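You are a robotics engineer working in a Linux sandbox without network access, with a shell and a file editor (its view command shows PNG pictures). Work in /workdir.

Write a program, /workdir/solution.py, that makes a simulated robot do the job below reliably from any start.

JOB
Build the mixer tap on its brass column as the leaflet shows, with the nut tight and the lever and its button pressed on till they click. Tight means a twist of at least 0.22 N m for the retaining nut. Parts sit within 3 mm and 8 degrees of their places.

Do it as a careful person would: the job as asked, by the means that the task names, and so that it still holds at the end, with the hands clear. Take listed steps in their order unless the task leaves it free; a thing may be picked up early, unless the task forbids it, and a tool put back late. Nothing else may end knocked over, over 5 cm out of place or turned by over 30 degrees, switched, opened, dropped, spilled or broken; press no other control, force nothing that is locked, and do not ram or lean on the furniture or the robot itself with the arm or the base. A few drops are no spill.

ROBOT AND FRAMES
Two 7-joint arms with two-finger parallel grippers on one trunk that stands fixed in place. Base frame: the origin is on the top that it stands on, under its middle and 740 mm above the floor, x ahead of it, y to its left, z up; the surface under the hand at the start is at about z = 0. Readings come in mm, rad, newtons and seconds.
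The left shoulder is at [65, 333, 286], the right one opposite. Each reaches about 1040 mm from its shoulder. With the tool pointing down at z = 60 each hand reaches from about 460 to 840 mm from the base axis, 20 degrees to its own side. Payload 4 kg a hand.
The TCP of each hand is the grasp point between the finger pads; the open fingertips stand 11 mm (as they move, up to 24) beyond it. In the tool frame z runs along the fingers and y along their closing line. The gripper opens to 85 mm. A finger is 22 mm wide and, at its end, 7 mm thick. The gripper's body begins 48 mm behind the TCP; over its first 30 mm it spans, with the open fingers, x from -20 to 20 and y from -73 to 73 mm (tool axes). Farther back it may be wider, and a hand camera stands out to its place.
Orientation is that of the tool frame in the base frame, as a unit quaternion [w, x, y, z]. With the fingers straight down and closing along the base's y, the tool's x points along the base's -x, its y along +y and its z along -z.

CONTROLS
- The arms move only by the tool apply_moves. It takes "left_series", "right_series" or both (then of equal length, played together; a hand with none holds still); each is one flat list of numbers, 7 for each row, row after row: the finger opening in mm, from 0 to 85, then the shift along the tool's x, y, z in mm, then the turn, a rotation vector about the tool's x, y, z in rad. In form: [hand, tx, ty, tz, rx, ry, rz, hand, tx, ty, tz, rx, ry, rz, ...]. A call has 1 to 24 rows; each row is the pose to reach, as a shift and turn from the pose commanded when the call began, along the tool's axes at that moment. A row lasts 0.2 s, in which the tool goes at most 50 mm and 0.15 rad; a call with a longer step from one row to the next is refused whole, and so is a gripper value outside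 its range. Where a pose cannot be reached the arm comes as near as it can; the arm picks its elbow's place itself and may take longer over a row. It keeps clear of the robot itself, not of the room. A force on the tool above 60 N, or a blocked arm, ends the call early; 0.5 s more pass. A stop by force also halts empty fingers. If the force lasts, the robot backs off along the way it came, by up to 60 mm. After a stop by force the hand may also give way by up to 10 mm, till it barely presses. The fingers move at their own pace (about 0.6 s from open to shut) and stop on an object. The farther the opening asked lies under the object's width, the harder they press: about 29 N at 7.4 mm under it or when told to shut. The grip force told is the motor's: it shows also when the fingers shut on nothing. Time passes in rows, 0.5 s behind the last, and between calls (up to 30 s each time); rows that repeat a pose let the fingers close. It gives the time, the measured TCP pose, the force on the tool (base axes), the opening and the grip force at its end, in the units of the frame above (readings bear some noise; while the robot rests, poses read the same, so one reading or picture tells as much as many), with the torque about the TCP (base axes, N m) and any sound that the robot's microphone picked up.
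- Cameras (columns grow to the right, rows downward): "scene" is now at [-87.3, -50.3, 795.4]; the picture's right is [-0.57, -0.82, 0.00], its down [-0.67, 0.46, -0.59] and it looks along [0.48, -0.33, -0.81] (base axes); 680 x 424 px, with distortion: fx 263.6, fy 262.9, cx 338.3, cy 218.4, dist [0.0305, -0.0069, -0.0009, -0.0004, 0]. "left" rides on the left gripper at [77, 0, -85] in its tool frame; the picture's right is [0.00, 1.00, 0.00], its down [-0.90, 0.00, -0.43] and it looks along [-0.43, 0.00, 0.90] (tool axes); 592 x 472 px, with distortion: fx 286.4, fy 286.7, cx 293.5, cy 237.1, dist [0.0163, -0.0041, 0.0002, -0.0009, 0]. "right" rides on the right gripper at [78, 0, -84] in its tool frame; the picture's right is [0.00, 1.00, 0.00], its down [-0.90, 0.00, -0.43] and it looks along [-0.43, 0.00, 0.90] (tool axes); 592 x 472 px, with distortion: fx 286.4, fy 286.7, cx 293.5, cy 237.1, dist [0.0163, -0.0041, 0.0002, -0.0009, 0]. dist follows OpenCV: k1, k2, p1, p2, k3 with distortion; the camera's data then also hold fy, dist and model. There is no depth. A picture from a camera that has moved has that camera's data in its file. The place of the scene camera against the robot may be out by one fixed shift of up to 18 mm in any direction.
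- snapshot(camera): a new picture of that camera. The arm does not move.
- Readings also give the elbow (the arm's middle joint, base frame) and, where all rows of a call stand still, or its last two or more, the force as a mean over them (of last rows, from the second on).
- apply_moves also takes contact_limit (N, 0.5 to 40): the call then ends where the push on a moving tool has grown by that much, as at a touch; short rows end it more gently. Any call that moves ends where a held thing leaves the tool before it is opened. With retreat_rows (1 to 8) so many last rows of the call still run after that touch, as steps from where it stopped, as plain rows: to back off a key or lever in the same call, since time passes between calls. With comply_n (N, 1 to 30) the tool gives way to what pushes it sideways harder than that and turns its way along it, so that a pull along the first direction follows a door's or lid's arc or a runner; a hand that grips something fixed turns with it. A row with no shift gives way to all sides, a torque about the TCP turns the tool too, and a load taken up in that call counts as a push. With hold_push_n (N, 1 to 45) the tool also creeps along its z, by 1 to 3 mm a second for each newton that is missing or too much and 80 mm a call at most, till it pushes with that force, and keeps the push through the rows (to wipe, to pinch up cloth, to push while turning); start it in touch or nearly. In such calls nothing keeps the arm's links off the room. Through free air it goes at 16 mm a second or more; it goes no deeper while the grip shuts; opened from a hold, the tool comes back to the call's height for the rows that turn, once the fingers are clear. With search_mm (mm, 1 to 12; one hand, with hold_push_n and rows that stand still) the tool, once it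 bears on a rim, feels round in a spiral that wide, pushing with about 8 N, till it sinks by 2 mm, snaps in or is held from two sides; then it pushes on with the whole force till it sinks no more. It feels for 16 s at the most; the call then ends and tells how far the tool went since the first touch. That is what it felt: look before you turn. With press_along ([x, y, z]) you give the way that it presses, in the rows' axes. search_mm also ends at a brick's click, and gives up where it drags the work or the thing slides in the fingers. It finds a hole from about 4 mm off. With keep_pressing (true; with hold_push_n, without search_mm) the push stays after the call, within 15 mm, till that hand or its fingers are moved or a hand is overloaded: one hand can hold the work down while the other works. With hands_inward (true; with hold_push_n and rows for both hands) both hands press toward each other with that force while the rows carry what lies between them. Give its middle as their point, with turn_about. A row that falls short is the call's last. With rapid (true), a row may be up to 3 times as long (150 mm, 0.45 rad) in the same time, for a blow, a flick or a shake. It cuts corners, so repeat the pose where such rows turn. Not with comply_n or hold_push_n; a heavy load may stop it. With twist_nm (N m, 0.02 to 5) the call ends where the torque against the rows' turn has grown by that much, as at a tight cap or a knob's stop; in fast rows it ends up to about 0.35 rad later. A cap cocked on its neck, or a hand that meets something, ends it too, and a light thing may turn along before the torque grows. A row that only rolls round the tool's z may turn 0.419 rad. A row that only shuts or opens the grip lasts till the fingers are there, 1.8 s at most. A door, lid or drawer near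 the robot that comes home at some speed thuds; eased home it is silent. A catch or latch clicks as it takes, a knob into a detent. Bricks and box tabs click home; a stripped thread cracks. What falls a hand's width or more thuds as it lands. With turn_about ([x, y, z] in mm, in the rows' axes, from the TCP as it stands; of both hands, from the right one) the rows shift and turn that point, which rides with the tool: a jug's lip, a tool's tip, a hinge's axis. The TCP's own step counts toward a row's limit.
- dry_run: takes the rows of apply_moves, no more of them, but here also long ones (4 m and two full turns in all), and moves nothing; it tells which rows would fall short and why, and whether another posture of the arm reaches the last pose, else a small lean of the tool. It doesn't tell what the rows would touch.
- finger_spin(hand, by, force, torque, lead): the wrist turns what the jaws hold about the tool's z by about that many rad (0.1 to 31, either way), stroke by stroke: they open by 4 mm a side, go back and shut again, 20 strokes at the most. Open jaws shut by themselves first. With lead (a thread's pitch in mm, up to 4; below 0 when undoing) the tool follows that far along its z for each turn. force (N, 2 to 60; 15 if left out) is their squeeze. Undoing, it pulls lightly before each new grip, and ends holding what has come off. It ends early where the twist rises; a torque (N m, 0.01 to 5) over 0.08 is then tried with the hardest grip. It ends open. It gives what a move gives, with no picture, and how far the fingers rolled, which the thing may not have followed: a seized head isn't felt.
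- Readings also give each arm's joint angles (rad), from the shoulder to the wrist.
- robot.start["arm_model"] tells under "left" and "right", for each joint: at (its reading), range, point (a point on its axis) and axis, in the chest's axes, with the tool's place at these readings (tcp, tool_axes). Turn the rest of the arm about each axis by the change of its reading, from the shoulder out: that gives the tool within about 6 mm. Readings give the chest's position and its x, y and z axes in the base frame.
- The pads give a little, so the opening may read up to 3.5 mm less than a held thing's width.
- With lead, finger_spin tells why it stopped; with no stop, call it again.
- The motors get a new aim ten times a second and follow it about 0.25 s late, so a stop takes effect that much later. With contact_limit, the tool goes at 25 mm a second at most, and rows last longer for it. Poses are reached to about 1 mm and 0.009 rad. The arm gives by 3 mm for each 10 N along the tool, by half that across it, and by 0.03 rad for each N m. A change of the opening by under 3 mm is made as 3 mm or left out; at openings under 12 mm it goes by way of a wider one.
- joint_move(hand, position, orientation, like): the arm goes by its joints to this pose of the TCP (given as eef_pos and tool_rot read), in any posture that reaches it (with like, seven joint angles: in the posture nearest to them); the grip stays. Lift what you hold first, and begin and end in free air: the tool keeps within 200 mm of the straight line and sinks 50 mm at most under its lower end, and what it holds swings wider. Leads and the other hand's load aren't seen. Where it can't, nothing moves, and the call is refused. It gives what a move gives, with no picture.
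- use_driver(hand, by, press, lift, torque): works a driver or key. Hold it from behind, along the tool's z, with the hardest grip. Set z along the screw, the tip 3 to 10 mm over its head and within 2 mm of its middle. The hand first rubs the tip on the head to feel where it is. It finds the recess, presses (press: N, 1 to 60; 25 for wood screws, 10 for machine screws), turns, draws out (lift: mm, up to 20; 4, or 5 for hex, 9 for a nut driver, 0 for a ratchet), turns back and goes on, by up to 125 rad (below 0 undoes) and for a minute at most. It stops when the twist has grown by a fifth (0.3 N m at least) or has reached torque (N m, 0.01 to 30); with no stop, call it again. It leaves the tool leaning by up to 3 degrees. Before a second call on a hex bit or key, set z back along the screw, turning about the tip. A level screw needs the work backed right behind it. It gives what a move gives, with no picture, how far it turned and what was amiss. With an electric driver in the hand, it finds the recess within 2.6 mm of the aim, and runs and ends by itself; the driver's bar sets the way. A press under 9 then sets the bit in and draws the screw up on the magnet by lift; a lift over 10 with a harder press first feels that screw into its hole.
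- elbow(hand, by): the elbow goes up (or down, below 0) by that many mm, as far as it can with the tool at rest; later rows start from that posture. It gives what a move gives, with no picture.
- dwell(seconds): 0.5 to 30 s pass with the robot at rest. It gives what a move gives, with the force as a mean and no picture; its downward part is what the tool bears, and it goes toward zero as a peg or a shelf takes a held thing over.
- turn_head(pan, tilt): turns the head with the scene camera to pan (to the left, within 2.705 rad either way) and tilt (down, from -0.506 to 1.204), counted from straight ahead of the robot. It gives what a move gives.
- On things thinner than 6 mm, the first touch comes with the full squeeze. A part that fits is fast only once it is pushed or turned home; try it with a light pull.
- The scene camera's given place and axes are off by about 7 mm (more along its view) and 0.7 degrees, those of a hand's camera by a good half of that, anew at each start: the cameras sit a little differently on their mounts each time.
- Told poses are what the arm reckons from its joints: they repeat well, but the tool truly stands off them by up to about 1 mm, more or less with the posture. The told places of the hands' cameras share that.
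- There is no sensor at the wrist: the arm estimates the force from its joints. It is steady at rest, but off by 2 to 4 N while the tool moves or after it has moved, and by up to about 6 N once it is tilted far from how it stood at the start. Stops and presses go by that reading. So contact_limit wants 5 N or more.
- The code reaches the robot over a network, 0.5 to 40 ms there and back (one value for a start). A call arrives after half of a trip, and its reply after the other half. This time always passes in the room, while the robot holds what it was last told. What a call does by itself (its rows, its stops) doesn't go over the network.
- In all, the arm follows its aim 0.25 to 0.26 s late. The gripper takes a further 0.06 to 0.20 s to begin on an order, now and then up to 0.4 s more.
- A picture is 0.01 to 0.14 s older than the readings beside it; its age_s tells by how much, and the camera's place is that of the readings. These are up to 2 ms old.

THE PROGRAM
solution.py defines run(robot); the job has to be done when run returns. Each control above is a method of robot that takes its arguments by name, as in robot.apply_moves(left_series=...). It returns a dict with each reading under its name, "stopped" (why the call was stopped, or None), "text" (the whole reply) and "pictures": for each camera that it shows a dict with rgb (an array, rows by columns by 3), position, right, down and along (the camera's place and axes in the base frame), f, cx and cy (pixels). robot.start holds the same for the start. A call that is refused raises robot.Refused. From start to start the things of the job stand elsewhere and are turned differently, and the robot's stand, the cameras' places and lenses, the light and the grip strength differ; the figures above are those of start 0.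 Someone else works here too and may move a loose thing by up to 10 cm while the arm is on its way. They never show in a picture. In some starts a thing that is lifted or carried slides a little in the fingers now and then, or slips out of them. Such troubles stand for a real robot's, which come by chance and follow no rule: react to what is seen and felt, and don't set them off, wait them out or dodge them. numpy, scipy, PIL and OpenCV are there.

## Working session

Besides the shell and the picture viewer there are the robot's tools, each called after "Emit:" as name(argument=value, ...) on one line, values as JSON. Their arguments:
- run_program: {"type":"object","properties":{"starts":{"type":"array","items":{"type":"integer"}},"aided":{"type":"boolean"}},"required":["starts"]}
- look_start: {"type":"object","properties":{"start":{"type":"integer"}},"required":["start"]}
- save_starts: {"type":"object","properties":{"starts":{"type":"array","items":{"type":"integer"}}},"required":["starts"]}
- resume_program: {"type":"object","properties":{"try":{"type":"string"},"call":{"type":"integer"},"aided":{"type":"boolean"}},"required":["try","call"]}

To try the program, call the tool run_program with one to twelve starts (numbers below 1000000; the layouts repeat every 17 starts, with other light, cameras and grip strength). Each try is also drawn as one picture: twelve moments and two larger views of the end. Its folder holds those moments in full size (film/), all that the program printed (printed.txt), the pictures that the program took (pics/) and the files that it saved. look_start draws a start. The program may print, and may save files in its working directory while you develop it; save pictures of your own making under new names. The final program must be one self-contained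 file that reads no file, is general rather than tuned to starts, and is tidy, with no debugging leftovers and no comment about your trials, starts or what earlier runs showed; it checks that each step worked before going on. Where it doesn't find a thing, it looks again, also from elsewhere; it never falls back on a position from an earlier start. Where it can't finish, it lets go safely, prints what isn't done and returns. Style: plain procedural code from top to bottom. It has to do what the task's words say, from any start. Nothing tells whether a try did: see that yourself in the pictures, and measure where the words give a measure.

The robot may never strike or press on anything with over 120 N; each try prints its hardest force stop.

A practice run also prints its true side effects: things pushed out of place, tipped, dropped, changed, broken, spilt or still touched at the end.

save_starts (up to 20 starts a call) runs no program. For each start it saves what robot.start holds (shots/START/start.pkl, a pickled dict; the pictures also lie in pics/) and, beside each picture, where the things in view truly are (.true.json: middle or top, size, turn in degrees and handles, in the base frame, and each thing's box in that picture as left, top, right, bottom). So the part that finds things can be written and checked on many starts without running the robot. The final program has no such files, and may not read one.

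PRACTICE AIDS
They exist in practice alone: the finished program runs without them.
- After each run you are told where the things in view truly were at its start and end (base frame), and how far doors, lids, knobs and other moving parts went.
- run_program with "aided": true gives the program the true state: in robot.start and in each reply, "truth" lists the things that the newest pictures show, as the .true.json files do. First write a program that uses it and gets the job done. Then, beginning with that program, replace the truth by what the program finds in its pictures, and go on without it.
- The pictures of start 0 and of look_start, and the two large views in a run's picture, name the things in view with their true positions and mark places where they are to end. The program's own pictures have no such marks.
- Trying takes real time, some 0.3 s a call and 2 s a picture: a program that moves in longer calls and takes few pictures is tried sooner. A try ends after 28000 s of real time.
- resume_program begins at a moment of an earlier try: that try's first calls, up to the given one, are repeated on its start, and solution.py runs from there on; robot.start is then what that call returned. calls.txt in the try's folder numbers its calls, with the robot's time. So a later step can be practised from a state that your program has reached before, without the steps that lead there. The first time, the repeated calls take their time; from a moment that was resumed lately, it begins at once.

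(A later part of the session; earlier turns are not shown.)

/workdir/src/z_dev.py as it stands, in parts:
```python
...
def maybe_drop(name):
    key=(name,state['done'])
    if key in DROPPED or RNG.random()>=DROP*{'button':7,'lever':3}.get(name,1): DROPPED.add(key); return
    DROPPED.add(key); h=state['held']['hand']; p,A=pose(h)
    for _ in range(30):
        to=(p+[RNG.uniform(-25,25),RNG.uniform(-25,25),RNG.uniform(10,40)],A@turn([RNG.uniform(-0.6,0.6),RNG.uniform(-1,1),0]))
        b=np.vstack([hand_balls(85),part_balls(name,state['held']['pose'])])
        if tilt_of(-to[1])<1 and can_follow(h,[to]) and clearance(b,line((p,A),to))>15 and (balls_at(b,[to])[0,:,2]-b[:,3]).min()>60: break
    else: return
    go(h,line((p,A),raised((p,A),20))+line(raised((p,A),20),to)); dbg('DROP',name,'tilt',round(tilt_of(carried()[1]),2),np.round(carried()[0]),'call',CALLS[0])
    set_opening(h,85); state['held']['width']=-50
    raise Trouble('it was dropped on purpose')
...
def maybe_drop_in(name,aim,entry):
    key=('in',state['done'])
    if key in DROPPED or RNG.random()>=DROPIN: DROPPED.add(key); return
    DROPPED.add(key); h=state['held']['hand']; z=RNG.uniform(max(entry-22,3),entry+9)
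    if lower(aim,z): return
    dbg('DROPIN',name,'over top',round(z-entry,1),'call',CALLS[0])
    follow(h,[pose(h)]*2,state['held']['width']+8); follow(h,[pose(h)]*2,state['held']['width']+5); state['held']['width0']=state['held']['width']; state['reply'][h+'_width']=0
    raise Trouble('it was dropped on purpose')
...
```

Emit:
run_program(starts=[3418,3421,3423,3424,3428,3429,3433,3427,3432,3430,3420,3431], aided=true)

```text
start 3418: the program ran to its end; ended at 554 s after 435 calls; force stops 0; side effects: none; picture: runs/048_start3418/film.png
truly, at the start (base frame, mm): foot ring middle [173.0, 206.0, 6.0], turned -77.0 degrees; glide ring middle [183.0, 355.0, 4.0], turned 84.0 degrees; swivel spout middle [163.0, 144.0, 28.0], turned 63.0 degrees; glide ring middle [373.0, -121.0, 4.0], turned -27.0 degrees; mixer cartridge middle [255.0, -192.0, 35.0], turned 142.0 degrees; limiter ring middle [-25.0, 363.0, 5.0], turned -24.0 degrees; cover dome middle [137.0, 20.0, 22.0], turned -13.0 degrees; retaining nut middle [258.0, 2.0, 15.0], turned 153.0 degrees; tap lever middle [215.0, -97.0, 17.0], turned -110.0 degrees; cover button middle [393.0, 4.0, 8.0], turned 38.0 degrees; leaflet middle [562.0, 103.0, 133.0], turned -92.0 degrees; spout rest middle [345.0, 387.0, 23.0], turned 0.0 degrees
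truly, at the end (base frame, mm): foot ring middle [335.0, 115.0, 26.0], turned -99.0 degrees; glide ring middle [335.0, 115.0, 87.0], turned 61.0 degrees; swivel spout middle [261.0, 115.0, 78.0], turned -90.0 degrees; glide ring middle [335.0, 115.0, 36.0], turned -2.0 degrees; mixer cartridge middle [264.0, -222.0, 18.0], turned -143.0 degrees; limiter ring middle [-25.0, 363.0, 5.0], turned -24.0 degrees; cover dome middle [137.0, 20.0, 22.0], turned -13.0 degrees; retaining nut middle [258.0, 2.0, 15.0], turned 153.0 degrees; tap lever middle [215.0, -97.0, 17.0], turned -110.0 degrees; cover button middle [393.0, 4.0, 8.0], turned 38.0 degrees; leaflet middle [562.0, 103.0, 133.0], turned -92.0 degrees
Looking from elsewhere, since apply_moves was refused: -38.0 is not a  | Giving up, since the cartridge was not found. | Not done: cartridge, nut, limiter ring, dome, lever, button. | While leaving, apply_moves was refused: -38.0 is not a number from 0 t

start 3421: the program ran to its end; ended at 256 s after 177 calls; force stops 0; side effects: none; picture: runs/048_start3421/film.png
truly, at the start (base frame, mm): foot ring middle [224.0, -218.0, 6.0], turned 0.0 degrees; glide ring middle [203.0, 57.0, 4.0], turned 95.0 degrees; swivel spout middle [331.0, 266.0, 36.0], turned -109.0 degrees; glide ring middle [506.0, -309.0, 4.0], turned -163.0 degrees; mixer cartridge middle [205.0, -80.0, 35.0], turned 62.0 degrees; limiter ring middle [163.0, 129.0, 5.0], turned -20.0 degrees; cover dome middle [311.0, -169.0, 22.0], turned 91.0 degrees; retaining nut middle [269.0, -332.0, 15.0], turned 142.0 degrees; tap lever middle [447.0, -195.0, 17.0], turned 2.0 degrees; cover button middle [373.0, -264.0, 8.0], turned -27.0 degrees; leaflet middle [611.0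, -11.0, 133.0], turned -87.0 degrees; spout rest middle [400.0, 224.0, 23.0], turned -4.0 degrees
truly, at the end (base frame, mm): foot ring middle [385.0, -35.0, 26.0], turned -45.0 degrees; glide ring middle [203.0, 57.0, 4.0], turned 95.0 degrees; swivel spout middle [331.0, 266.0, 36.0], turned -109.0 degrees; glide ring middle [518.0, -301.0, 4.0], turned -158.0 degrees; mixer cartridge middle [205.0, -80.0, 35.0], turned 62.0 degrees; limiter ring middle [163.0, 129.0, 5.0], turned -20.0 degrees; cover dome middle [311.0, -169.0, 22.0], turned 91.0 degrees; retaining nut middle [269.0, -332.0, 15.0], turned 142.0 degrees; tap lever middle [447.0, -195.0, 17.0], turned 2.0 degrees; cover button middle [373.0, -264.0, 8.0], turned -27.0 degrees; leaflet middle [611.0, -11.0, 133.0], turned -87.0 degrees; spout rest middle [400.0, 224.0, 23.0], turned -4.0 degrees; filter cartridge middle [285.0, 535.0, 48.0], turned 25.0 degrees; filter cartridge middle [355.0, 605.0, 48.0], turned 50.0 degrees; filter cartridge middle [255.0, 625.0, 48.0], turned 0.0 degrees
Giving up, since apply_moves was refused: -38.0 is not a number from 0 | Not done: glide ring, spout, glide ring, cartridge, nut, limiter ring, | While leaving, apply_moves was refused: -38.0 is not a number from 0 t | While leaving, apply_moves was refused: -38.0 is not a number from 0 t

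start 3423: the program ran to its end; ended at 318 s after 208 calls; force stops 1, the hardest at 60 N; side effects: none; picture: runs/048_start3423/film.png
truly, at the start (base frame, mm): foot ring middle [298.0, 232.0, 6.0], turned -6.0 degrees; glide ring middle [23.0, 167.0, 4.0], turned 68.0 degrees; swivel spout middle [218.0, 446.0, 29.0], turned 125.0 degrees; glide ring middle [439.0, -122.0, 4.0], turned 8.0 degrees; mixer cartridge middle [261.0, 150.0, 35.0], turned 81.0 degrees; cover dome middle [108.0, -34.0, 22.0], turned -107.0 degrees; retaining nut middle [341.0, -205.0, 15.0], turned 106.0 degrees; tap lever middle [168.0, -236.0, 17.0], turned -100.0 degrees; cover button middle [313.0, -60.0, 8.0], turned -159.0 degrees; leaflet middle [578.0, 173.0, 133.0], turned -87.0 degrees; spout rest middle [395.0, 338.0, 23.0], turned 0.0 degrees; filter cartridge middle [285.0, 635.0, 48.0], turned 25.0 degrees; filter cartridge middle [355.0, 705.0, 48.0], turned 50.0 degrees; filter cartridge middle [255.0, 725.0, 48.0], turned 0.0 degrees
truly, at the end (base frame, mm): foot ring middle [258.0, 287.0, 6.0], turned -5.0 degrees; glide ring middle [23.0, 167.0, 4.0], turned 68.0 degrees; swivel spout middle [218.0, 446.0, 29.0], turned 125.0 degrees; glide ring middle [439.0, -122.0, 4.0], turned 8.0 degrees; mixer cartridge middle [261.0, 150.0, 35.0], turned 81.0 degrees; cover dome middle [108.0, -34.0, 22.0], turned -107.0 degrees; retaining nut middle [341.0, -205.0, 15.0], turned 106.0 degrees; tap lever middle [168.0, -236.0, 17.0], turned -100.0 degrees; cover button middle [313.0, -60.0, 8.0], turned -159.0 degrees; spout rest middle [395.0, 338.0, 23.0], turned 0.0 degrees; leaflet middle [578.0, 173.0, 133.0], turned -87.0 degrees
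Giving up, since apply_moves was refused: -38.0 is not a number from 0 | Not done: foot ring, glide ring, spout, glide ring, cartridge, nut, li | While leaving, apply_moves was refused: -38.0 is not a number from 0 t | While leaving, apply_moves was refused: -38.0 is not a number from 0 t

start 3424: the program ran to its end; ended at 232 s after 159 calls; force stops 0; side effects: none; picture: runs/048_start3424/film.png
truly, at the start (base frame, mm): foot ring middle [228.0, 183.0, 6.0], turned -109.0 degrees; glide ring middle [206.0, 65.0, 4.0], turned 84.0 degrees; swivel spout middle [240.0, 280.0, 28.0], turned 86.0 degrees; glide ring middle [229.0, -123.0, 4.0], turned -126.0 degrees; mixer cartridge middle [129.0, 56.0, 35.0], turned -99.0 degrees; limiter ring middle [237.0, 404.0, 5.0], turned -110.0 degrees; cover dome middle [355.0, -82.0, 22.0], turned -103.0 degrees; retaining nut middle [301.0, -366.0, 15.0], turned 119.0 degrees; tap lever middle [437.0, -124.0, 17.0], turned -171.0 degrees; cover button middle [60.0, -176.0, 8.0], turned -66.0 degrees; leaflet middle [558.0, 177.0, 133.0], turned -86.0 degrees; spout rest middle [395.0, 338.0, 23.0], turned 0.0 degrees
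truly, at the end (base frame, mm): foot ring middle [199.0, 198.0, 6.0], turned -117.0 degrees; glide ring middle [206.0, 65.0, 4.0], turned 84.0 degrees; swivel spout middle [240.0, 280.0, 28.0], turned 86.0 degrees; glide ring middle [229.0, -123.0, 4.0], turned -126.0 degrees; mixer cartridge middle [129.0, 56.0, 35.0], turned -99.0 degrees; limiter ring middle [237.0, 404.0, 5.0], turned -110.0 degrees; cover dome middle [355.0, -82.0, 22.0], turned -103.0 degrees; retaining nut middle [301.0, -366.0, 15.0], turned 119.0 degrees; tap lever middle [437.0, -124.0, 17.0], turned -171.0 degrees; cover button middle [60.0, -176.0, 8.0], turned -66.0 degrees; spout rest middle [395.0, 338.0, 23.0], turned 0.0 degrees; leaflet middle [558.0, 177.0, 133.0], turned -86.0 degrees
Giving up, since apply_moves was refused: -38.0 is not a number from 0 | Not done: foot ring, glide ring, spout, glide ring, cartridge, nut, li | While leaving, apply_moves was refused: -38.0 is not a number from 0 t | While leaving, apply_moves was refused: -38.0 is not a number from 0 t

start 3428: the program ran to its end; ended at 607 s after 369 calls; force stops 0; side effects: none; picture: runs/048_start3428/film.png
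truly, at the start (base frame, mm): foot ring middle [40.0, 201.0, 6.0], turned 50.0 degrees; glide ring middle [223.0, 342.0, 4.0], turned -113.0 degrees; swivel spout middle [256.0, 472.0, 28.0], turned 119.0 degrees; glide ring middle [106.0, 5.0, 4.0], turned 67.0 degrees; mixer cartridge middle [283.0, 222.0, 35.0], turned 72.0 degrees; limiter ring middle [167.0, 424.0, 5.0], turned 58.0 degrees; cover dome middle [298.0, -397.0, 22.0], turned -87.0 degrees; retaining nut middle [275.0, 13.0, 15.0], turned 58.0 degrees; tap lever middle [401.0, -131.0, 17.0], turned 151.0 degrees; cover button middle [309.0, -195.0, 8.0], turned 25.0 degrees; spout rest middle [395.0, 338.0, 23.0], turned 0.0 degrees; leaflet middle [599.0, 145.0, 133.0], turned -86.0 degrees
truly, at the end (base frame, mm): foot ring middle [385.0, 65.0, 26.0], turned 31.0 degrees; glide ring middle [386.0, 65.0, 36.0], turned 157.0 degrees; swivel spout middle [311.0, 65.0, 78.0], turned -90.0 degrees; glide ring middle [67.0, -38.0, 4.0], turned 60.0 degrees; mixer cartridge middle [283.0, 222.0, 35.0], turned 72.0 degrees; limiter ring middle [167.0, 424.0, 5.0], turned 58.0 degrees; cover dome middle [298.0, -397.0, 22.0], turned -87.0 degrees; retaining nut middle [391.0, -265.0, 15.0], turned 58.0 degrees; tap lever middle [401.0, -131.0, 17.0], turned 151.0 degrees; cover button middle [309.0, -195.0, 8.0], turned 25.0 degrees
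Giving up, since apply_moves was refused: -38.0 is not a number from 0 | Not done: glide ring, cartridge, nut, limiter ring, dome, lever, butto | While leaving, apply_moves was refused: -38.0 is not a number from 0 t | While leaving, apply_moves was refused: -38.0 is not a number from 0 t

start 3429: the program ran to its end; ended at 1126 s after 653 calls; force stops 0; side effects: none; picture: runs/048_start3429/film.png
truly, at the start (base frame, mm): foot ring middle [256.0, 257.0, 6.0], turned -140.0 degrees; glide ring middle [215.0, 409.0, 4.0], turned 38.0 degrees; swivel spout middle [237.0, 33.0, 28.0], turned -51.0 degrees; glide ring middle [176.0, -172.0, 4.0], turned 1.0 degrees; mixer cartridge middle [423.0, -273.0, 35.0], turned -109.0 degrees; limiter ring middle [145.0, 199.0, 5.0], turned 63.0 degrees; cover dome middle [378.0, -183.0, 22.0], turned 155.0 degrees; retaining nut middle [309.0, -475.0, 15.0], turned -6.0 degrees; tap lever middle [315.0, -301.0, 17.0], turned 29.0 degrees; cover button middle [142.0, -256.0, 8.0], turned -163.0 degrees; leaflet middle [608.0, -64.0, 133.0], turned -88.0 degrees; spout rest middle [395.0, 238.0, 23.0], turned 0.0 degrees
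truly, at the end (base frame, mm): foot ring middle [385.0, -35.0, 26.0], turned -161.0 degrees; glide ring middle [385.0, -35.0, 36.0], turned -77.0 degrees; swivel spout middle [311.0, -35.0, 78.0], turned -90.0 degrees; glide ring middle [385.0, -35.0, 87.0], turned -1.0 degrees; mixer cartridge middle [384.0, -35.0, 117.0], turned -90.0 degrees; limiter ring middle [385.0, -35.0, 126.0], turned -7.0 degrees; cover dome middle [385.0, -35.0, 112.0], turned -178.0 degrees; retaining nut middle [385.0, -35.0, 106.0], turned -21.0 degrees; tap lever middle [352.0, -298.0, 17.0], turned 37.0 degrees; cover button middle [142.0, -256.0, 8.0], turned -163.0 degrees; spout rest middle [395.0, 238.0, 23.0], turned 0.0 degrees; leaflet middle [608.0, -64.0, 133.0], turned -88.0 degrees; filter cartridge middle [285.0, 535.0, 48.0], turned 25.0 degrees; filter cartridge middle [355.0, 605.0, 48.0], turned 50.0 degrees; filter cartridge middle [255.0, 625.0, 48.0], turned 0.0 degrees
Giving up, since apply_moves was refused: -38.0 is not a number from 0 | Not done: lever, button. | While leaving, apply_moves was refused: -38.0 is not a number from 0 t | While leaving, apply_moves was refused: -38.0 is not a number from 0 t

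start 3433: the program ran to its end; ended at 1289 s after 594 calls; force stops 0; side effects: none; picture: runs/048_start3433/film.png
truly, at the start (base frame, mm): foot ring middle [192.0, 22.0, 6.0], turned -68.0 degrees; glide ring middle [283.0, 143.0, 4.0], turned 138.0 degrees; swivel spout middle [271.0, 356.0, 28.0], turned 36.0 degrees; glide ring middle [209.0, -134.0, 4.0], turned -163.0 degrees; mixer cartridge middle [184.0, -416.0, 35.0], turned -22.0 degrees; limiter ring middle [108.0, 224.0, 5.0], turned 101.0 degrees; cover dome middle [181.0, -254.0, 22.0], turned 172.0 degrees; retaining nut middle [359.0, -276.0, 15.0], turned 85.0 degrees; tap lever middle [409.0, -388.0, 17.0], turned -128.0 degrees; cover button middle [291.0, -171.0, 8.0], turned -61.0 degrees; leaflet middle [623.0, -39.0, 133.0], turned -90.0 degrees; spout rest middle [395.0, 238.0, 23.0], turned 0.0 degrees
truly, at the end (base frame, mm): foot ring middle [385.0, -34.0, 26.0], turned -90.0 degrees; glide ring middle [385.0, -35.0, 36.0], turned 135.0 degrees; swivel spout middle [310.0, -34.0, 112.0], turned -90.0 degrees; glide ring middle [209.0, -134.0, 4.0], turned -163.0 degrees; mixer cartridge middle [184.0, -416.0, 35.0], turned -22.0 degrees; limiter ring middle [108.0, 224.0, 5.0], turned 101.0 degrees; cover dome middle [181.0, -254.0, 22.0], turned 172.0 degrees; retaining nut middle [359.0, -276.0, 15.0], turned 85.0 degrees; tap lever middle [409.0, -388.0, 17.0], turned -128.0 degrees; cover button middle [291.0, -171.0, 8.0], turned -61.0 degrees; spout rest middle [395.0, 238.0, 23.0], turned 0.0 degrees; filter cartridge middle [285.0, 535.0, 48.0], turned 25.0 degrees; filter cartridge middle [355.0, 605.0, 48.0], turned 50.0 degrees;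 filter cartridge middle [255.0, 625.0, 48.0], turned 0.0 degrees; leaflet middle [623.0, -39.0, 133.0], turned -90.0 degrees
Trying again, since no hand can take the spout where it has fallen. | Trying again, since no hand can take the spout where it has fallen. | Giving up, since no hand can take the spout where it has fallen. | Not done: spout, glide ring, cartridge, nut, limiter ring, dome, lever

start 3427: the program ran to its end; ended at 176 s after 125 calls; force stops 0; side effects: none; picture: runs/048_start3427/film.png
truly, at the start (base frame, mm): foot ring middle [210.0, -388.0, 6.0], turned -130.0 degrees; glide ring middle [157.0, -184.0, 4.0], turned -52.0 degrees; swivel spout middle [400.0, -158.0, 28.0], turned 88.0 degrees; glide ring middle [158.0, -485.0, 4.0], turned 27.0 degrees; mixer cartridge middle [472.0, -503.0, 35.0], turned 106.0 degrees; limiter ring middle [196.0, -100.0, 5.0], turned 160.0 degrees; cover dome middle [336.0, -617.0, 22.0], turned 172.0 degrees; retaining nut middle [193.0, -729.0, 15.0], turned 97.0 degrees; tap lever middle [162.0, -565.0, 17.0], turned -88.0 degrees; cover button middle [346.0, -548.0, 8.0], turned 175.0 degrees; spout rest middle [411.0, -152.0, 23.0], turned -8.0 degrees; leaflet middle [627.0, -368.0, 133.0], turned -88.0 degrees; filter cartridge middle [285.0, 185.0, 48.0], turned 25.0 degrees; filter cartridge middle [355.0, 255.0, 48.0], turned 50.0 degrees
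truly, at the end (base frame, mm): foot ring middle [385.0, -385.0, 26.0], turned -88.0 degrees; glide ring middle [157.0, -184.0, 4.0], turned -52.0 degrees; swivel spout middle [400.0, -158.0, 28.0], turned 88.0 degrees; glide ring middle [156.0, -518.0, 4.0], turned 26.0 degrees; mixer cartridge middle [472.0, -503.0, 35.0], turned 106.0 degrees; limiter ring middle [196.0, -100.0, 5.0], turned 160.0 degrees; cover dome middle [336.0, -617.0, 22.0], turned 172.0 degrees; tap lever middle [162.0, -565.0, 17.0], turned -88.0 degrees; filter housing middle [395.0, 447.0, 93.0], turned -90.0 degrees; stained cartridge middle [395.0, 447.0, 82.0], turned -10.0 degrees; filter cartridge middle [355.0, 255.0, 48.0], turned 50.0 degrees; filter cartridge middle [255.0, 275.0, 48.0], turned 0.0 degrees; filter cartridge middle [285.0, 185.0, 48.0], turned 25.0 degrees; filter base middle [395.0, 515.0, 85.0], turned -90.0 degrees
Giving up, since apply_moves was refused: -38.0 is not a number from 0 | Not done: glide ring, spout, glide ring, cartridge, nut, limiter ring, | While leaving, apply_moves was refused: -38.0 is not a number from 0 t | While leaving, apply_moves was refused: -38.0 is not a number from 0 t

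start 3432: the program ran to its end; ended at 780 s after 418 calls; force stops 0; side effects: none; picture: runs/048_start3432/film.png
truly, at the start (base frame, mm): foot ring middle [214.0, -435.0, 6.0], turned -168.0 degrees; glide ring middle [140.0, -175.0, 4.0], turned -19.0 degrees; swivel spout middle [358.0, 13.0, 28.0], turned -1.0 degrees; glide ring middle [222.0, -593.0, 4.0], turned 35.0 degrees; mixer cartridge middle [221.0, -704.0, 35.0], turned 121.0 degrees; limiter ring middle [263.0, -221.0, 5.0], turned -86.0 degrees; cover dome middle [419.0, -604.0, 22.0], turned 12.0 degrees; retaining nut middle [336.0, -548.0, 15.0], turned 160.0 degrees; tap lever middle [287.0, -334.0, 17.0], turned 106.0 degrees; cover button middle [319.0, -801.0, 8.0], turned 44.0 degrees; spout rest middle [417.0, -100.0, 23.0], turned 10.0 degrees; filter cartridge middle [285.0, 185.0, 48.0], turned 25.0 degrees; filter cartridge middle [355.0, 255.0, 48.0], turned 50.0 degrees
truly, at the end (base frame, mm): foot ring middle [385.0, -385.0, 26.0], turned -78.0 degrees; glide ring middle [384.0, -385.0, 87.0], turned -68.0 degrees; swivel spout middle [311.0, -386.0, 78.0], turned -90.0 degrees; glide ring middle [386.0, -385.0, 36.0], turned 82.0 degrees; mixer cartridge middle [383.0, -385.0, 117.0], turned -91.0 degrees; limiter ring middle [385.0, -386.0, 126.0], turned -130.0 degrees; cover dome middle [514.0, -814.0, 32.0], turned 28.0 degrees; retaining nut middle [385.0, -385.0, 106.0], turned 95.0 degrees; tap lever middle [246.0, -25.0, 17.0], turned 91.0 degrees; cover button middle [319.0, -801.0, 8.0], turned 44.0 degrees; filter housing middle [395.0, 447.0, 93.0], turned -90.0 degrees; stained cartridge middle [395.0, 447.0, 82.0], turned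 -10.0 degrees; leaflet middle [615.0, -430.0, 133.0], turned -91.0 degrees; filter cartridge middle [355.0, 255.0, 48.0], turned 50.0 degrees; filter housing middle [395.0, 542.0, 93.0], turned -90.0 degrees; filter cartridge middle [255.0, 275.0, 48.0], turned 0.0 degrees
Giving up, since apply_moves was refused: -38.0 is not a number from 0 | Not done: dome, lever, button. | While leaving, apply_moves was refused: -38.0 is not a number from 0 t | While leaving, apply_moves was refused: -38.0 is not a number from 0 t

start 3430: the program ran to its end; ended at 436 s after 374 calls; force stops 0; side effects: none; picture: runs/048_start3430/film.png
truly, at the start (base frame, mm): foot ring middle [239.0, -397.0, 6.0], turned -170.0 degrees; glide ring middle [280.0, 29.0, 4.0], turned 129.0 degrees; swivel spout middle [235.0, -156.0, 28.0], turned -87.0 degrees; glide ring middle [265.0, -487.0, 4.0], turned -180.0 degrees; mixer cartridge middle [309.0, -303.0, 35.0], turned -43.0 degrees; limiter ring middle [240.0, -269.0, 5.0], turned 11.0 degrees; cover dome middle [449.0, -644.0, 22.0], turned 122.0 degrees; retaining nut middle [180.0, -614.0, 15.0], turned -126.0 degrees; tap lever middle [481.0, -417.0, 17.0], turned -3.0 degrees; cover button middle [275.0, -584.0, 8.0], turned 53.0 degrees; spout rest middle [395.0, -162.0, 23.0], turned 0.0 degrees; leaflet middle [628.0, -430.0, 133.0], turned -89.0 degrees; filter cartridge middle [355.0, 205.0, 48.0], turned 50.0 degrees; filter cartridge middle [285.0, 135.0, 48.0], turned 25.0 degrees
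truly, at the end (base frame, mm): foot ring middle [385.0, -435.0, 26.0], turned -131.0 degrees; glide ring middle [385.0, -434.0, 87.0], turned 61.0 degrees; swivel spout middle [311.0, -435.0, 78.0], turned -90.0 degrees; glide ring middle [385.0, -435.0, 36.0], turned -158.0 degrees; mixer cartridge middle [272.0, -306.0, 35.0], turned -40.0 degrees; limiter ring middle [240.0, -269.0, 5.0], turned 11.0 degrees; cover dome middle [449.0, -644.0, 22.0], turned 122.0 degrees; retaining nut middle [180.0, -614.0, 15.0], turned -126.0 degrees; tap lever middle [481.0, -417.0, 17.0], turned -3.0 degrees; cover button middle [275.0, -584.0, 8.0], turned 53.0 degrees; filter housing middle [395.0, 397.0, 93.0], turned -90.0 degrees; spout rest middle [395.0, -162.0, 23.0], turned 0.0 degrees; stained cartridge middle [395.0, 397.0, 82.0], turned -10.0 degrees; filter housing middle [395.0, 492.0, 93.0], turned -90.0 degrees; stained cartridge middle [395.0, 492.0, 82.0], turned -10.0 degrees; filter cartridge middle [355.0, 205.0, 48.0], turned 50.0 degrees
Looking from elsewhere, since apply_moves was refused: -38.0 is not a  | Giving up, since the cartridge was not found. | Not done: cartridge, nut, limiter ring, dome, lever, button. | While leaving, apply_moves was refused: -38.0 is not a number from 0 t

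start 3420: the program ran to its end; ended at 883 s after 692 calls; force stops 0; side effects: none; picture: runs/048_start3420/film.png
truly, at the start (base frame, mm): foot ring middle [265.0, -87.0, 6.0], turned 16.0 degrees; glide ring middle [157.0, -336.0, 4.0], turned -108.0 degrees; swivel spout middle [426.0, -245.0, 32.0], turned -160.0 degrees; glide ring middle [226.0, -769.0, 4.0], turned -4.0 degrees; mixer cartridge middle [321.0, -630.0, 35.0], turned -37.0 degrees; limiter ring middle [262.0, -179.0, 5.0], turned 146.0 degrees; cover dome middle [213.0, -473.0, 22.0], turned -154.0 degrees; retaining nut middle [110.0, -738.0, 15.0], turned -173.0 degrees; tap lever middle [427.0, -729.0, 17.0], turned 42.0 degrees; cover button middle [174.0, -548.0, 8.0], turned -16.0 degrees; filter cartridge middle [285.0, 85.0, 48.0], turned 25.0 degrees; spout rest middle [410.0, -219.0, 23.0], turned -15.0 degrees; filter cartridge middle [355.0, 155.0, 48.0], turned 50.0 degrees
truly, at the end (base frame, mm): foot ring middle [385.0, -484.0, 26.0], turned -37.0 degrees; glide ring middle [385.0, -485.0, 36.0], turned -97.0 degrees; swivel spout middle [311.0, -484.0, 78.0], turned -90.0 degrees; glide ring middle [385.0, -485.0, 87.0], turned 74.0 degrees; mixer cartridge middle [323.0, -642.0, 35.0], turned -10.0 degrees; limiter ring middle [262.0, -179.0, 5.0], turned 146.0 degrees; cover dome middle [210.0, -635.0, 22.0], turned 175.0 degrees; retaining nut middle [110.0, -738.0, 15.0], turned -173.0 degrees; tap lever middle [427.0, -729.0, 17.0], turned 42.0 degrees; cover button middle [174.0, -548.0, 8.0], turned -16.0 degrees; filter housing middle [395.0, 347.0, 93.0], turned -90.0 degrees; filter housing middle [395.0, 442.0, 93.0], turned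 -90.0 degrees; stained cartridge middle [395.0, 347.0, 82.0], turned -10.0 degrees; stained cartridge middle [395.0, 442.0, 82.0], turned -10.0 degrees; filter base middle [395.0, 415.0, 85.0], turned -90.0 degrees; filter cartridge middle [355.0, 155.0, 48.0], turned 50.0 degrees
Looking from elsewhere, since apply_moves was refused: -38.0 is not a  | Giving up, since the cartridge was not found. | Not done: cartridge, nut, limiter ring, dome, lever, button. | While leaving, apply_moves was refused: -38.0 is not a number from 0 t

start 3431: the program ran to its end; ended at 1009 s after 549 calls; force stops 0; side effects: none; picture: runs/048_start3431/film.png
truly, at the start (base frame, mm): foot ring middle [154.0, -558.0, 6.0], turned -124.0 degrees; glide ring middle [161.0, -251.0, 4.0], turned 88.0 degrees; swivel spout middle [330.0, -172.0, 32.0], turned 32.0 degrees; glide ring middle [421.0, -983.0, 4.0], turned -86.0 degrees; mixer cartridge middle [321.0, -427.0, 35.0], turned 99.0 degrees; limiter ring middle [236.0, -524.0, 5.0], turned -4.0 degrees; cover dome middle [189.0, -732.0, 22.0], turned 156.0 degrees; retaining nut middle [304.0, -776.0, 15.0], turned 7.0 degrees; tap lever middle [445.0, -780.0, 17.0], turned 3.0 degrees; cover button middle [300.0, -695.0, 8.0], turned 60.0 degrees; filter cartridge middle [285.0, 35.0, 48.0], turned 25.0 degrees; filter cartridge middle [355.0, 105.0, 48.0], turned 50.0 degrees; filter cartridge middle [255.0, 125.0, 48.0], turned 0.0 degrees; spout rest middle [377.0, -276.0, 23.0], turned -27.0 degrees
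truly, at the end (base frame, mm): foot ring middle [385.0, -535.0, 26.0], turned -76.0 degrees; glide ring middle [385.0, -535.0, 36.0], turned 19.0 degrees; swivel spout middle [312.0, -534.0, 78.0], turned -91.0 degrees; mixer cartridge middle [383.0, -535.0, 117.0], turned -90.0 degrees; tap lever middle [475.0, -838.0, 17.0], turned 62.0 degrees; cover button middle [300.0, -695.0, 8.0], turned 60.0 degrees; leaflet middle [616.0, -619.0, 133.0], turned -94.0 degrees; filter housing middle [395.0, 297.0, 93.0], turned -90.0 degrees; stained cartridge middle [395.0, 297.0, 82.0], turned -10.0 degrees; filter base middle [395.0, 365.0, 85.0], turned -90.0 degrees; filter cartridge middle [355.0, 105.0, 48.0], turned 50.0 degrees; filter cartridge middle [255.0, 125.0, 48.0], turned 0.0 degrees; filter cartridge middle [285.0, 35.0, 48.0], turned 25.0 degrees
Giving up, since apply_moves was refused: -38.0 is not a number from 0 | Not done: lever, button. | While leaving, apply_moves was refused: -38.0 is not a number from 0 t | While leaving, apply_moves was refused: -38.0 is not a number from 0 t
```

```bash
cd /workdir; sed -i "s/set_opening(h,85); state\['held'\]\['width'\]=-50/set_opening(h,85)/" src/z_dev.py; for f in runs/048*/log.txt; do echo -n "${f:14:4} "; grep -h "^ sits\|^DROPIN" $f | sed 's/ sits //; s/ ring//; s/ call.*//; s/over top//' | tr '\n' ';'; echo; done; grep -n -B14 -A6 "STOP" runs/048_start3423/log.txt | cut -c1-190 | head -70
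```

```text
3418 DROPIN glide  0.9;glide 0.85;DROPIN glide  -12.9;glide 0.82;
3420 foot 0.0;DROPIN glide  0.9;glide 0.86;DROPIN glide  -12.9;glide 1.0;
3421 
3423 
3424 
3427 
3428 
3429 DROPIN foot  -5.2;foot 1.0;DROPIN glide  4.7;glide 0.97;DROPIN glide  -12.4;glide 1.0;DROPIN nut  -0.5;nut 1.0;
3430 DROPIN foot  1.9;foot 1.0;
3431 DROPIN foot  -2.6;foot 0.98;DROPIN limiter  1.8;limiter 1.0;
3432 DROPIN glide  -6.3;glide 1.0;
3433 DROPIN spout  5.2;spout 0.18;spout 0.19;spout 0.32;spout 0.16;spout 0.21;spout 0.3;spout 0.21;spout 0.18;spout 0.21;spout 0.27;spout 0.2;
6- plan right True 0.8 tilt 0.0 [-0.  0. 21.]
7- hover [1.7 0.4 0. ] 0.48
8- footness [-1.3 -2.1 -1.9 -2.8] -7.2
9-Trying again, since that ring is not the foot ring.
10- inspect foot ring [ 24. 166.   0.] ['0.53 [ 21. 166.]']
11- plan left True 5.3 tilt 0.5 [ 3. -3. 24.]
12- hover [ 4.9 -1.9 -0. ] 0.65
13- footness [-2.7 -2.3 -2.4 -2.8] -8.0
14-Trying again, since that ring is not the foot ring.
15- inspect foot ring [297. 234.   0.] ['0.80 [298. 233.]']
16- plan left True 1.1 tilt 0.0 [-0. -0. 21.]
17- hover [-0.2  0.4 -0. ] 0.92
18- footness [0.8 1.5 2.6 2.6] 6.3
19-  T lying [0.  0.9 0. ] tilt 0 0 
20:  STOP 140 apply_moves stopped in row 1 (left hand): the force on the tool passed its limit at 60 N (the readings are from after the stop); the
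21- shut 29.3
22-Trying again, since the fingers did not close on the foot ring as they should.
23- study foot ring [298. 233.   6.] 33
24-  T near [240.0, 272.0, 6.0] 0 -12.0
25- standing spout [267. 274.  27.] 0.08
26- standing spout [274. 147.  27.] 0.04
```

```bash
cd /workdir && ls && wc -l src/*.py && cat src/z_dev.py && cat mk.sh
```

```text
cal.pkl
dev.py
e1.py
e2.py
e3.py
e4.py
e5.py
ed.py
final.py
lg.sh
lib0.py
main0.py
mk.sh
mkfinal.py
mont.py
pics
runs
shots
show.py
solution.py
src
src_bak_0945
src_bak_1100
src_bak_1230
src_bak_1340
src_bak_1540
start0
t_cal.py
t_cal2.py
t_cart.sh
t_close.py
t_col.py
t_colr.py
t_cov2.py
t_cover.py
t_det.py
t_detr.py
t_e.py
t_el.py
t_el2.py
t_fall.py
t_fit2.py
t_foot.py
t_foot2.py
t_geo.py
t_geo2.py
t_geo3.py
t_geo4.py
t_hold.py
t_hub.py
t_kin.py
t_leads.py
t_lk.py
t_map.py
t_over.py
t_pix.py
t_pl.py
t_pl2.py
t_pl3.py
t_plan.py
t_reg.py
t_ring.py
t_shadow.py
t_side.py
t_side2.py
t_sight.py
t_sit.py
t_sits.py
t_slip.py
t_slips.py
t_sp.py
t_sp2.py
t_spot.py
t_survey.py
t_sw.py
t_top.py
t_tr.py
t_turn.py
t_up.py
t_up2.py
t_up3.py
t_up4.py
t_up5.py
t_up6.py
t_up7.py
t_v.py
t_w.py
t_w2.py
t_w3.py
t_x.py
t_yaw.py
t_yw.py
t_z.py
v
    82 src/a_head.py
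    76 src/b_arm.py
   121 src/c_move.py
   116 src/d_cam.py
   133 src/e_fit.py
    52 src/f_plate.py
    98 src/g_parts.py
   150 src/h_room.py
   288 src/i_find.py
   194 src/j_fallen.py
   145 src/j_grasp.py
   148 src/k_handle.py
   202 src/k_turn.py
   280 src/l_build.py
    74 src/m_start.py
    23 src/n_main.py
    25 src/t1.py
    88 src/t2.py
    98 src/t3.py
    96 src/t3lib.py
   111 src/t4.py
    77 src/y1.py
    77 src/y2.py
    99 src/y3.py
    36 src/y4.py
   103 src/y5.py
    90 src/z_dev.py
    70 src/z_lib.py
  3152 total


import pickle,time,resource
LOG=[]; CALLS=[0]; TRACE=[]; OUT=open('log.txt','w'); SUM=[]
RENAME={'spout':'swivel spout','cartridge':'mixer cartridge','nut':'retaining nut','dome':'cover dome','lever':'tap lever','button':'cover button'}
def dbg(*a): OUT.write(' '.join(map(str,a))+'\n'); OUT.flush()
_print=print
def print(*a): dbg(*a); SUM.append(' '.join(map(str,a))[:70])
def note(v): v['tag']=''; v['truth']=state.get('snap truth') or state['reply'].get('truth'); v['call']=CALLS[0]; LOG.append(v)
def tag(*a):
    LOG[-1]['tag']=' '.join(a[::-1])
    if state['held']: LOG[-1]['held']=dict(state['held'])
def true_held():
    h=state['held']; ts=[t for t in state['reply'].get('truth') or [] if t['name']==RENAME.get(h['name'],h['name'])]
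    if not ts: return None
    tool=pose(h['hand']); t=min(ts,key=lambda t:np.linalg.norm(t['centre']-tool[0]))
    return tool[1].T@(t['centre']-tool[0]),t
def trace(name,r):
    CALLS[0]+=1
    if r.get('stopped') and name!='finger_spin' and 'changed by as much' not in r['stopped']: dbg('  STOP',CALLS[0],name,r['stopped'][:120])
    if r.get('heard'): dbg('  HEARD',CALLS[0],r['heard'])
    if name=='snapshot': state['snap truth']=r.get('truth')
    if 't' not in r: return
    h=state.get('held')
    TRACE.append(dict(call=CALLS[0],name=name,t=r['t'],stopped=r.get('stopped'),heard=r.get('heard'),held=h and (h['hand'],h['name']),truth=h and r.get('truth'),
        **{k:(pose(k),r[k+'_width'],r[k+'_contact_force'],r[k+'_torque'],r[k+'_grip_force']) for k in HANDS},q={k:(r[k+'_joint angles'],r[k+'_elbow']) for k in HANDS}))
    for k in HANDS: state['q3']=max(state.get('q3',0),abs(r[k+'_joint angles'][2]))
    x=h and true_held()
    if x and state['opening'][h['hand']]==0:
        if 'c0' not in h: h['c0']=h['c1']=x[0]
        if np.linalg.norm(x[0]-h['c1'])>1.8:
            dbg('  SLID',CALLS[0],name,np.round(x[0]-h['c0'],1),'tilt',x[1]['tilt'],'z',x[1]['foot_top_z'],'w',r[h['hand']+'_width']); h['c1']=x[0]
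def true_pose(t):
    n=t['name']; c=np.array(t['centre'],float); A=turn(np.radians(t['yaw']-90)*UP)
    if n=='swivel spout': A=A@turn([0,np.radians(t['tilt']),0]); return c-A@[73,0,39.5],A
    c[2]=t['foot_top_z'][0]
    if n=='tap lever': c=c-37*A[:,0]
    if n=='mixer cartridge': c=c-2*A[:,0]
    return c,A
def truth_lying(name,ly,label='lying'):
    ts=[t for t in state['reply'].get('truth') or [] if t['name']==RENAME.get(name,name)]
    if not ts: return
    t=min(ts,key=lambda t:np.linalg.norm(true_pose(t)[0]-ly[0])); p,A=true_pose(t)
    dbg('  T',label,np.round(ly[0]-p,1),'tilt',round(float(np.degrees(np.arccos(min(1,ly[1][2,2]))))),t['tilt'],('yaw %.0f'%np.degrees(wrap(bearing(ly[1][:,0])-bearing(A[:,0]))) if name in KEYED else ''))
def truth_near(name,place):
    ts=[t for v in LOG[-4:] for t in v['truth'] or [] if t['name']==RENAME.get(name,name)]
    if ts: t=min(ts,key=lambda t:np.linalg.norm((t['centre']-place)[:2])); dbg('  T near',t['centre'],t['tilt'],t['yaw'])
def truth_hold(): h=state['held']; truth_lying(h['name'],compose(pose(h['hand']),h['pose']),'hold')
STRESS=0; YAWS=[]; RNG=np.random.default_rng(int(time.time()*1000)%100000)
def stress(name,aim):
    if name=='cartridge' and YAWS: a=YAWS.pop(0); dbg(' stress yaw',a); return aim[0],turn(np.radians(a)*UP)@aim[1]
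    if not STRESS: return aim
    d=heading(RNG.uniform(0,6.28))*STRESS*(0.5 if name=='spout' else 1); dbg(' stress',np.round(d@aim[1],1))
    return aim[0]+d,aim[1]
PROBE=0
DROP=0.08; DROPPED=set()
def maybe_drop(name):
    key=(name,state['done'])
    if key in DROPPED or RNG.random()>=DROP*{'button':7,'lever':3}.get(name,1): DROPPED.add(key); return
    DROPPED.add(key); h=state['held']['hand']; p,A=pose(h)
    for _ in range(30):
        to=(p+[RNG.uniform(-25,25),RNG.uniform(-25,25),RNG.uniform(10,40)],A@turn([RNG.uniform(-0.6,0.6),RNG.uniform(-1,1),0]))
        b=np.vstack([hand_balls(85),part_balls(name,state['held']['pose'])])
        if tilt_of(-to[1])<1 and can_follow(h,[to]) and clearance(b,line((p,A),to))>15 and (balls_at(b,[to])[0,:,2]-b[:,3]).min()>60: break
    else: return
    go(h,line((p,A),raised((p,A),20))+line(raised((p,A),20),to)); dbg('DROP',name,'tilt',round(tilt_of(carried()[1]),2),np.round(carried()[0]),'call',CALLS[0])
    set_opening(h,85)
    raise Trouble('it was dropped on purpose')
DROPIN=0.35
def maybe_drop_in(name,aim,entry):
    key=('in',state['done'])
    if key in DROPPED or RNG.random()>=DROPIN: DROPPED.add(key); return
    DROPPED.add(key); h=state['held']['hand']; z=RNG.uniform(max(entry-22,3),entry+9)
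    if lower(aim,z): return
    dbg('DROPIN',name,'over top',round(z-entry,1),'call',CALLS[0])
    follow(h,[pose(h)]*2,state['held']['width']+8); follow(h,[pose(h)]*2,state['held']['width']+5); state['held']['width0']=state['held']['width']; state['reply'][h+'_width']=0
    raise Trouble('it was dropped on purpose')
def save():
    log=[{k:(cv2.imencode('.png',x)[1] if k=='rgb' else x) for k,x in v.items() if k in('camera','rgb','told','lens','dist','tool','width','tag','truth','call','held','bench')} for v in LOG]
    pickle.dump(dict(log=log,trace=TRACE,**{k:state.get(k) for k in('mount','offset','column','front','model','chest','plate','leaflet')}),open('data.pkl','wb'))
_run=run
def run(robot):
    np.set_printoptions(precision=2,suppress=True); t0=time.time()
    try: _run(robot)
    except Exception:
        import traceback; dbg('CRASH',traceback.format_exc()[-900:]); _print('CRASH')
    finally:
        save()
    dbg('calls',CALLS[0],'pics',len(LOG),'q3',state['q3'],'t',state['reply']['t'],'real',round(time.time()-t0),'cpu',round(time.process_time()),'MB',resource.getrusage(0).ru_maxrss//1024)
    _print(' | '.join(SUM[-4:]))
#!/bin/bash
# usage: mk.sh main [layout]
cd /workdir
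cat src/[a-s]_*.py src/$1.py > solution.py
if [ -n "$2" ]; then python3 - <<P
import pickle,glob
R=sorted(glob.glob('/workdir/runs/00[89]_*/data.pkl'),key=lambda f:int(f.split('start')[1].split('/')[0]))
t=pickle.load(open(R[$2],'rb'))['truth']
s=open('solution.py').read().replace('__TRUE__',repr(t)); open('solution.py','w').write(s)
P
fi
python3 -c "import ast;ast.parse(open('/workdir/solution.py').read())"
```

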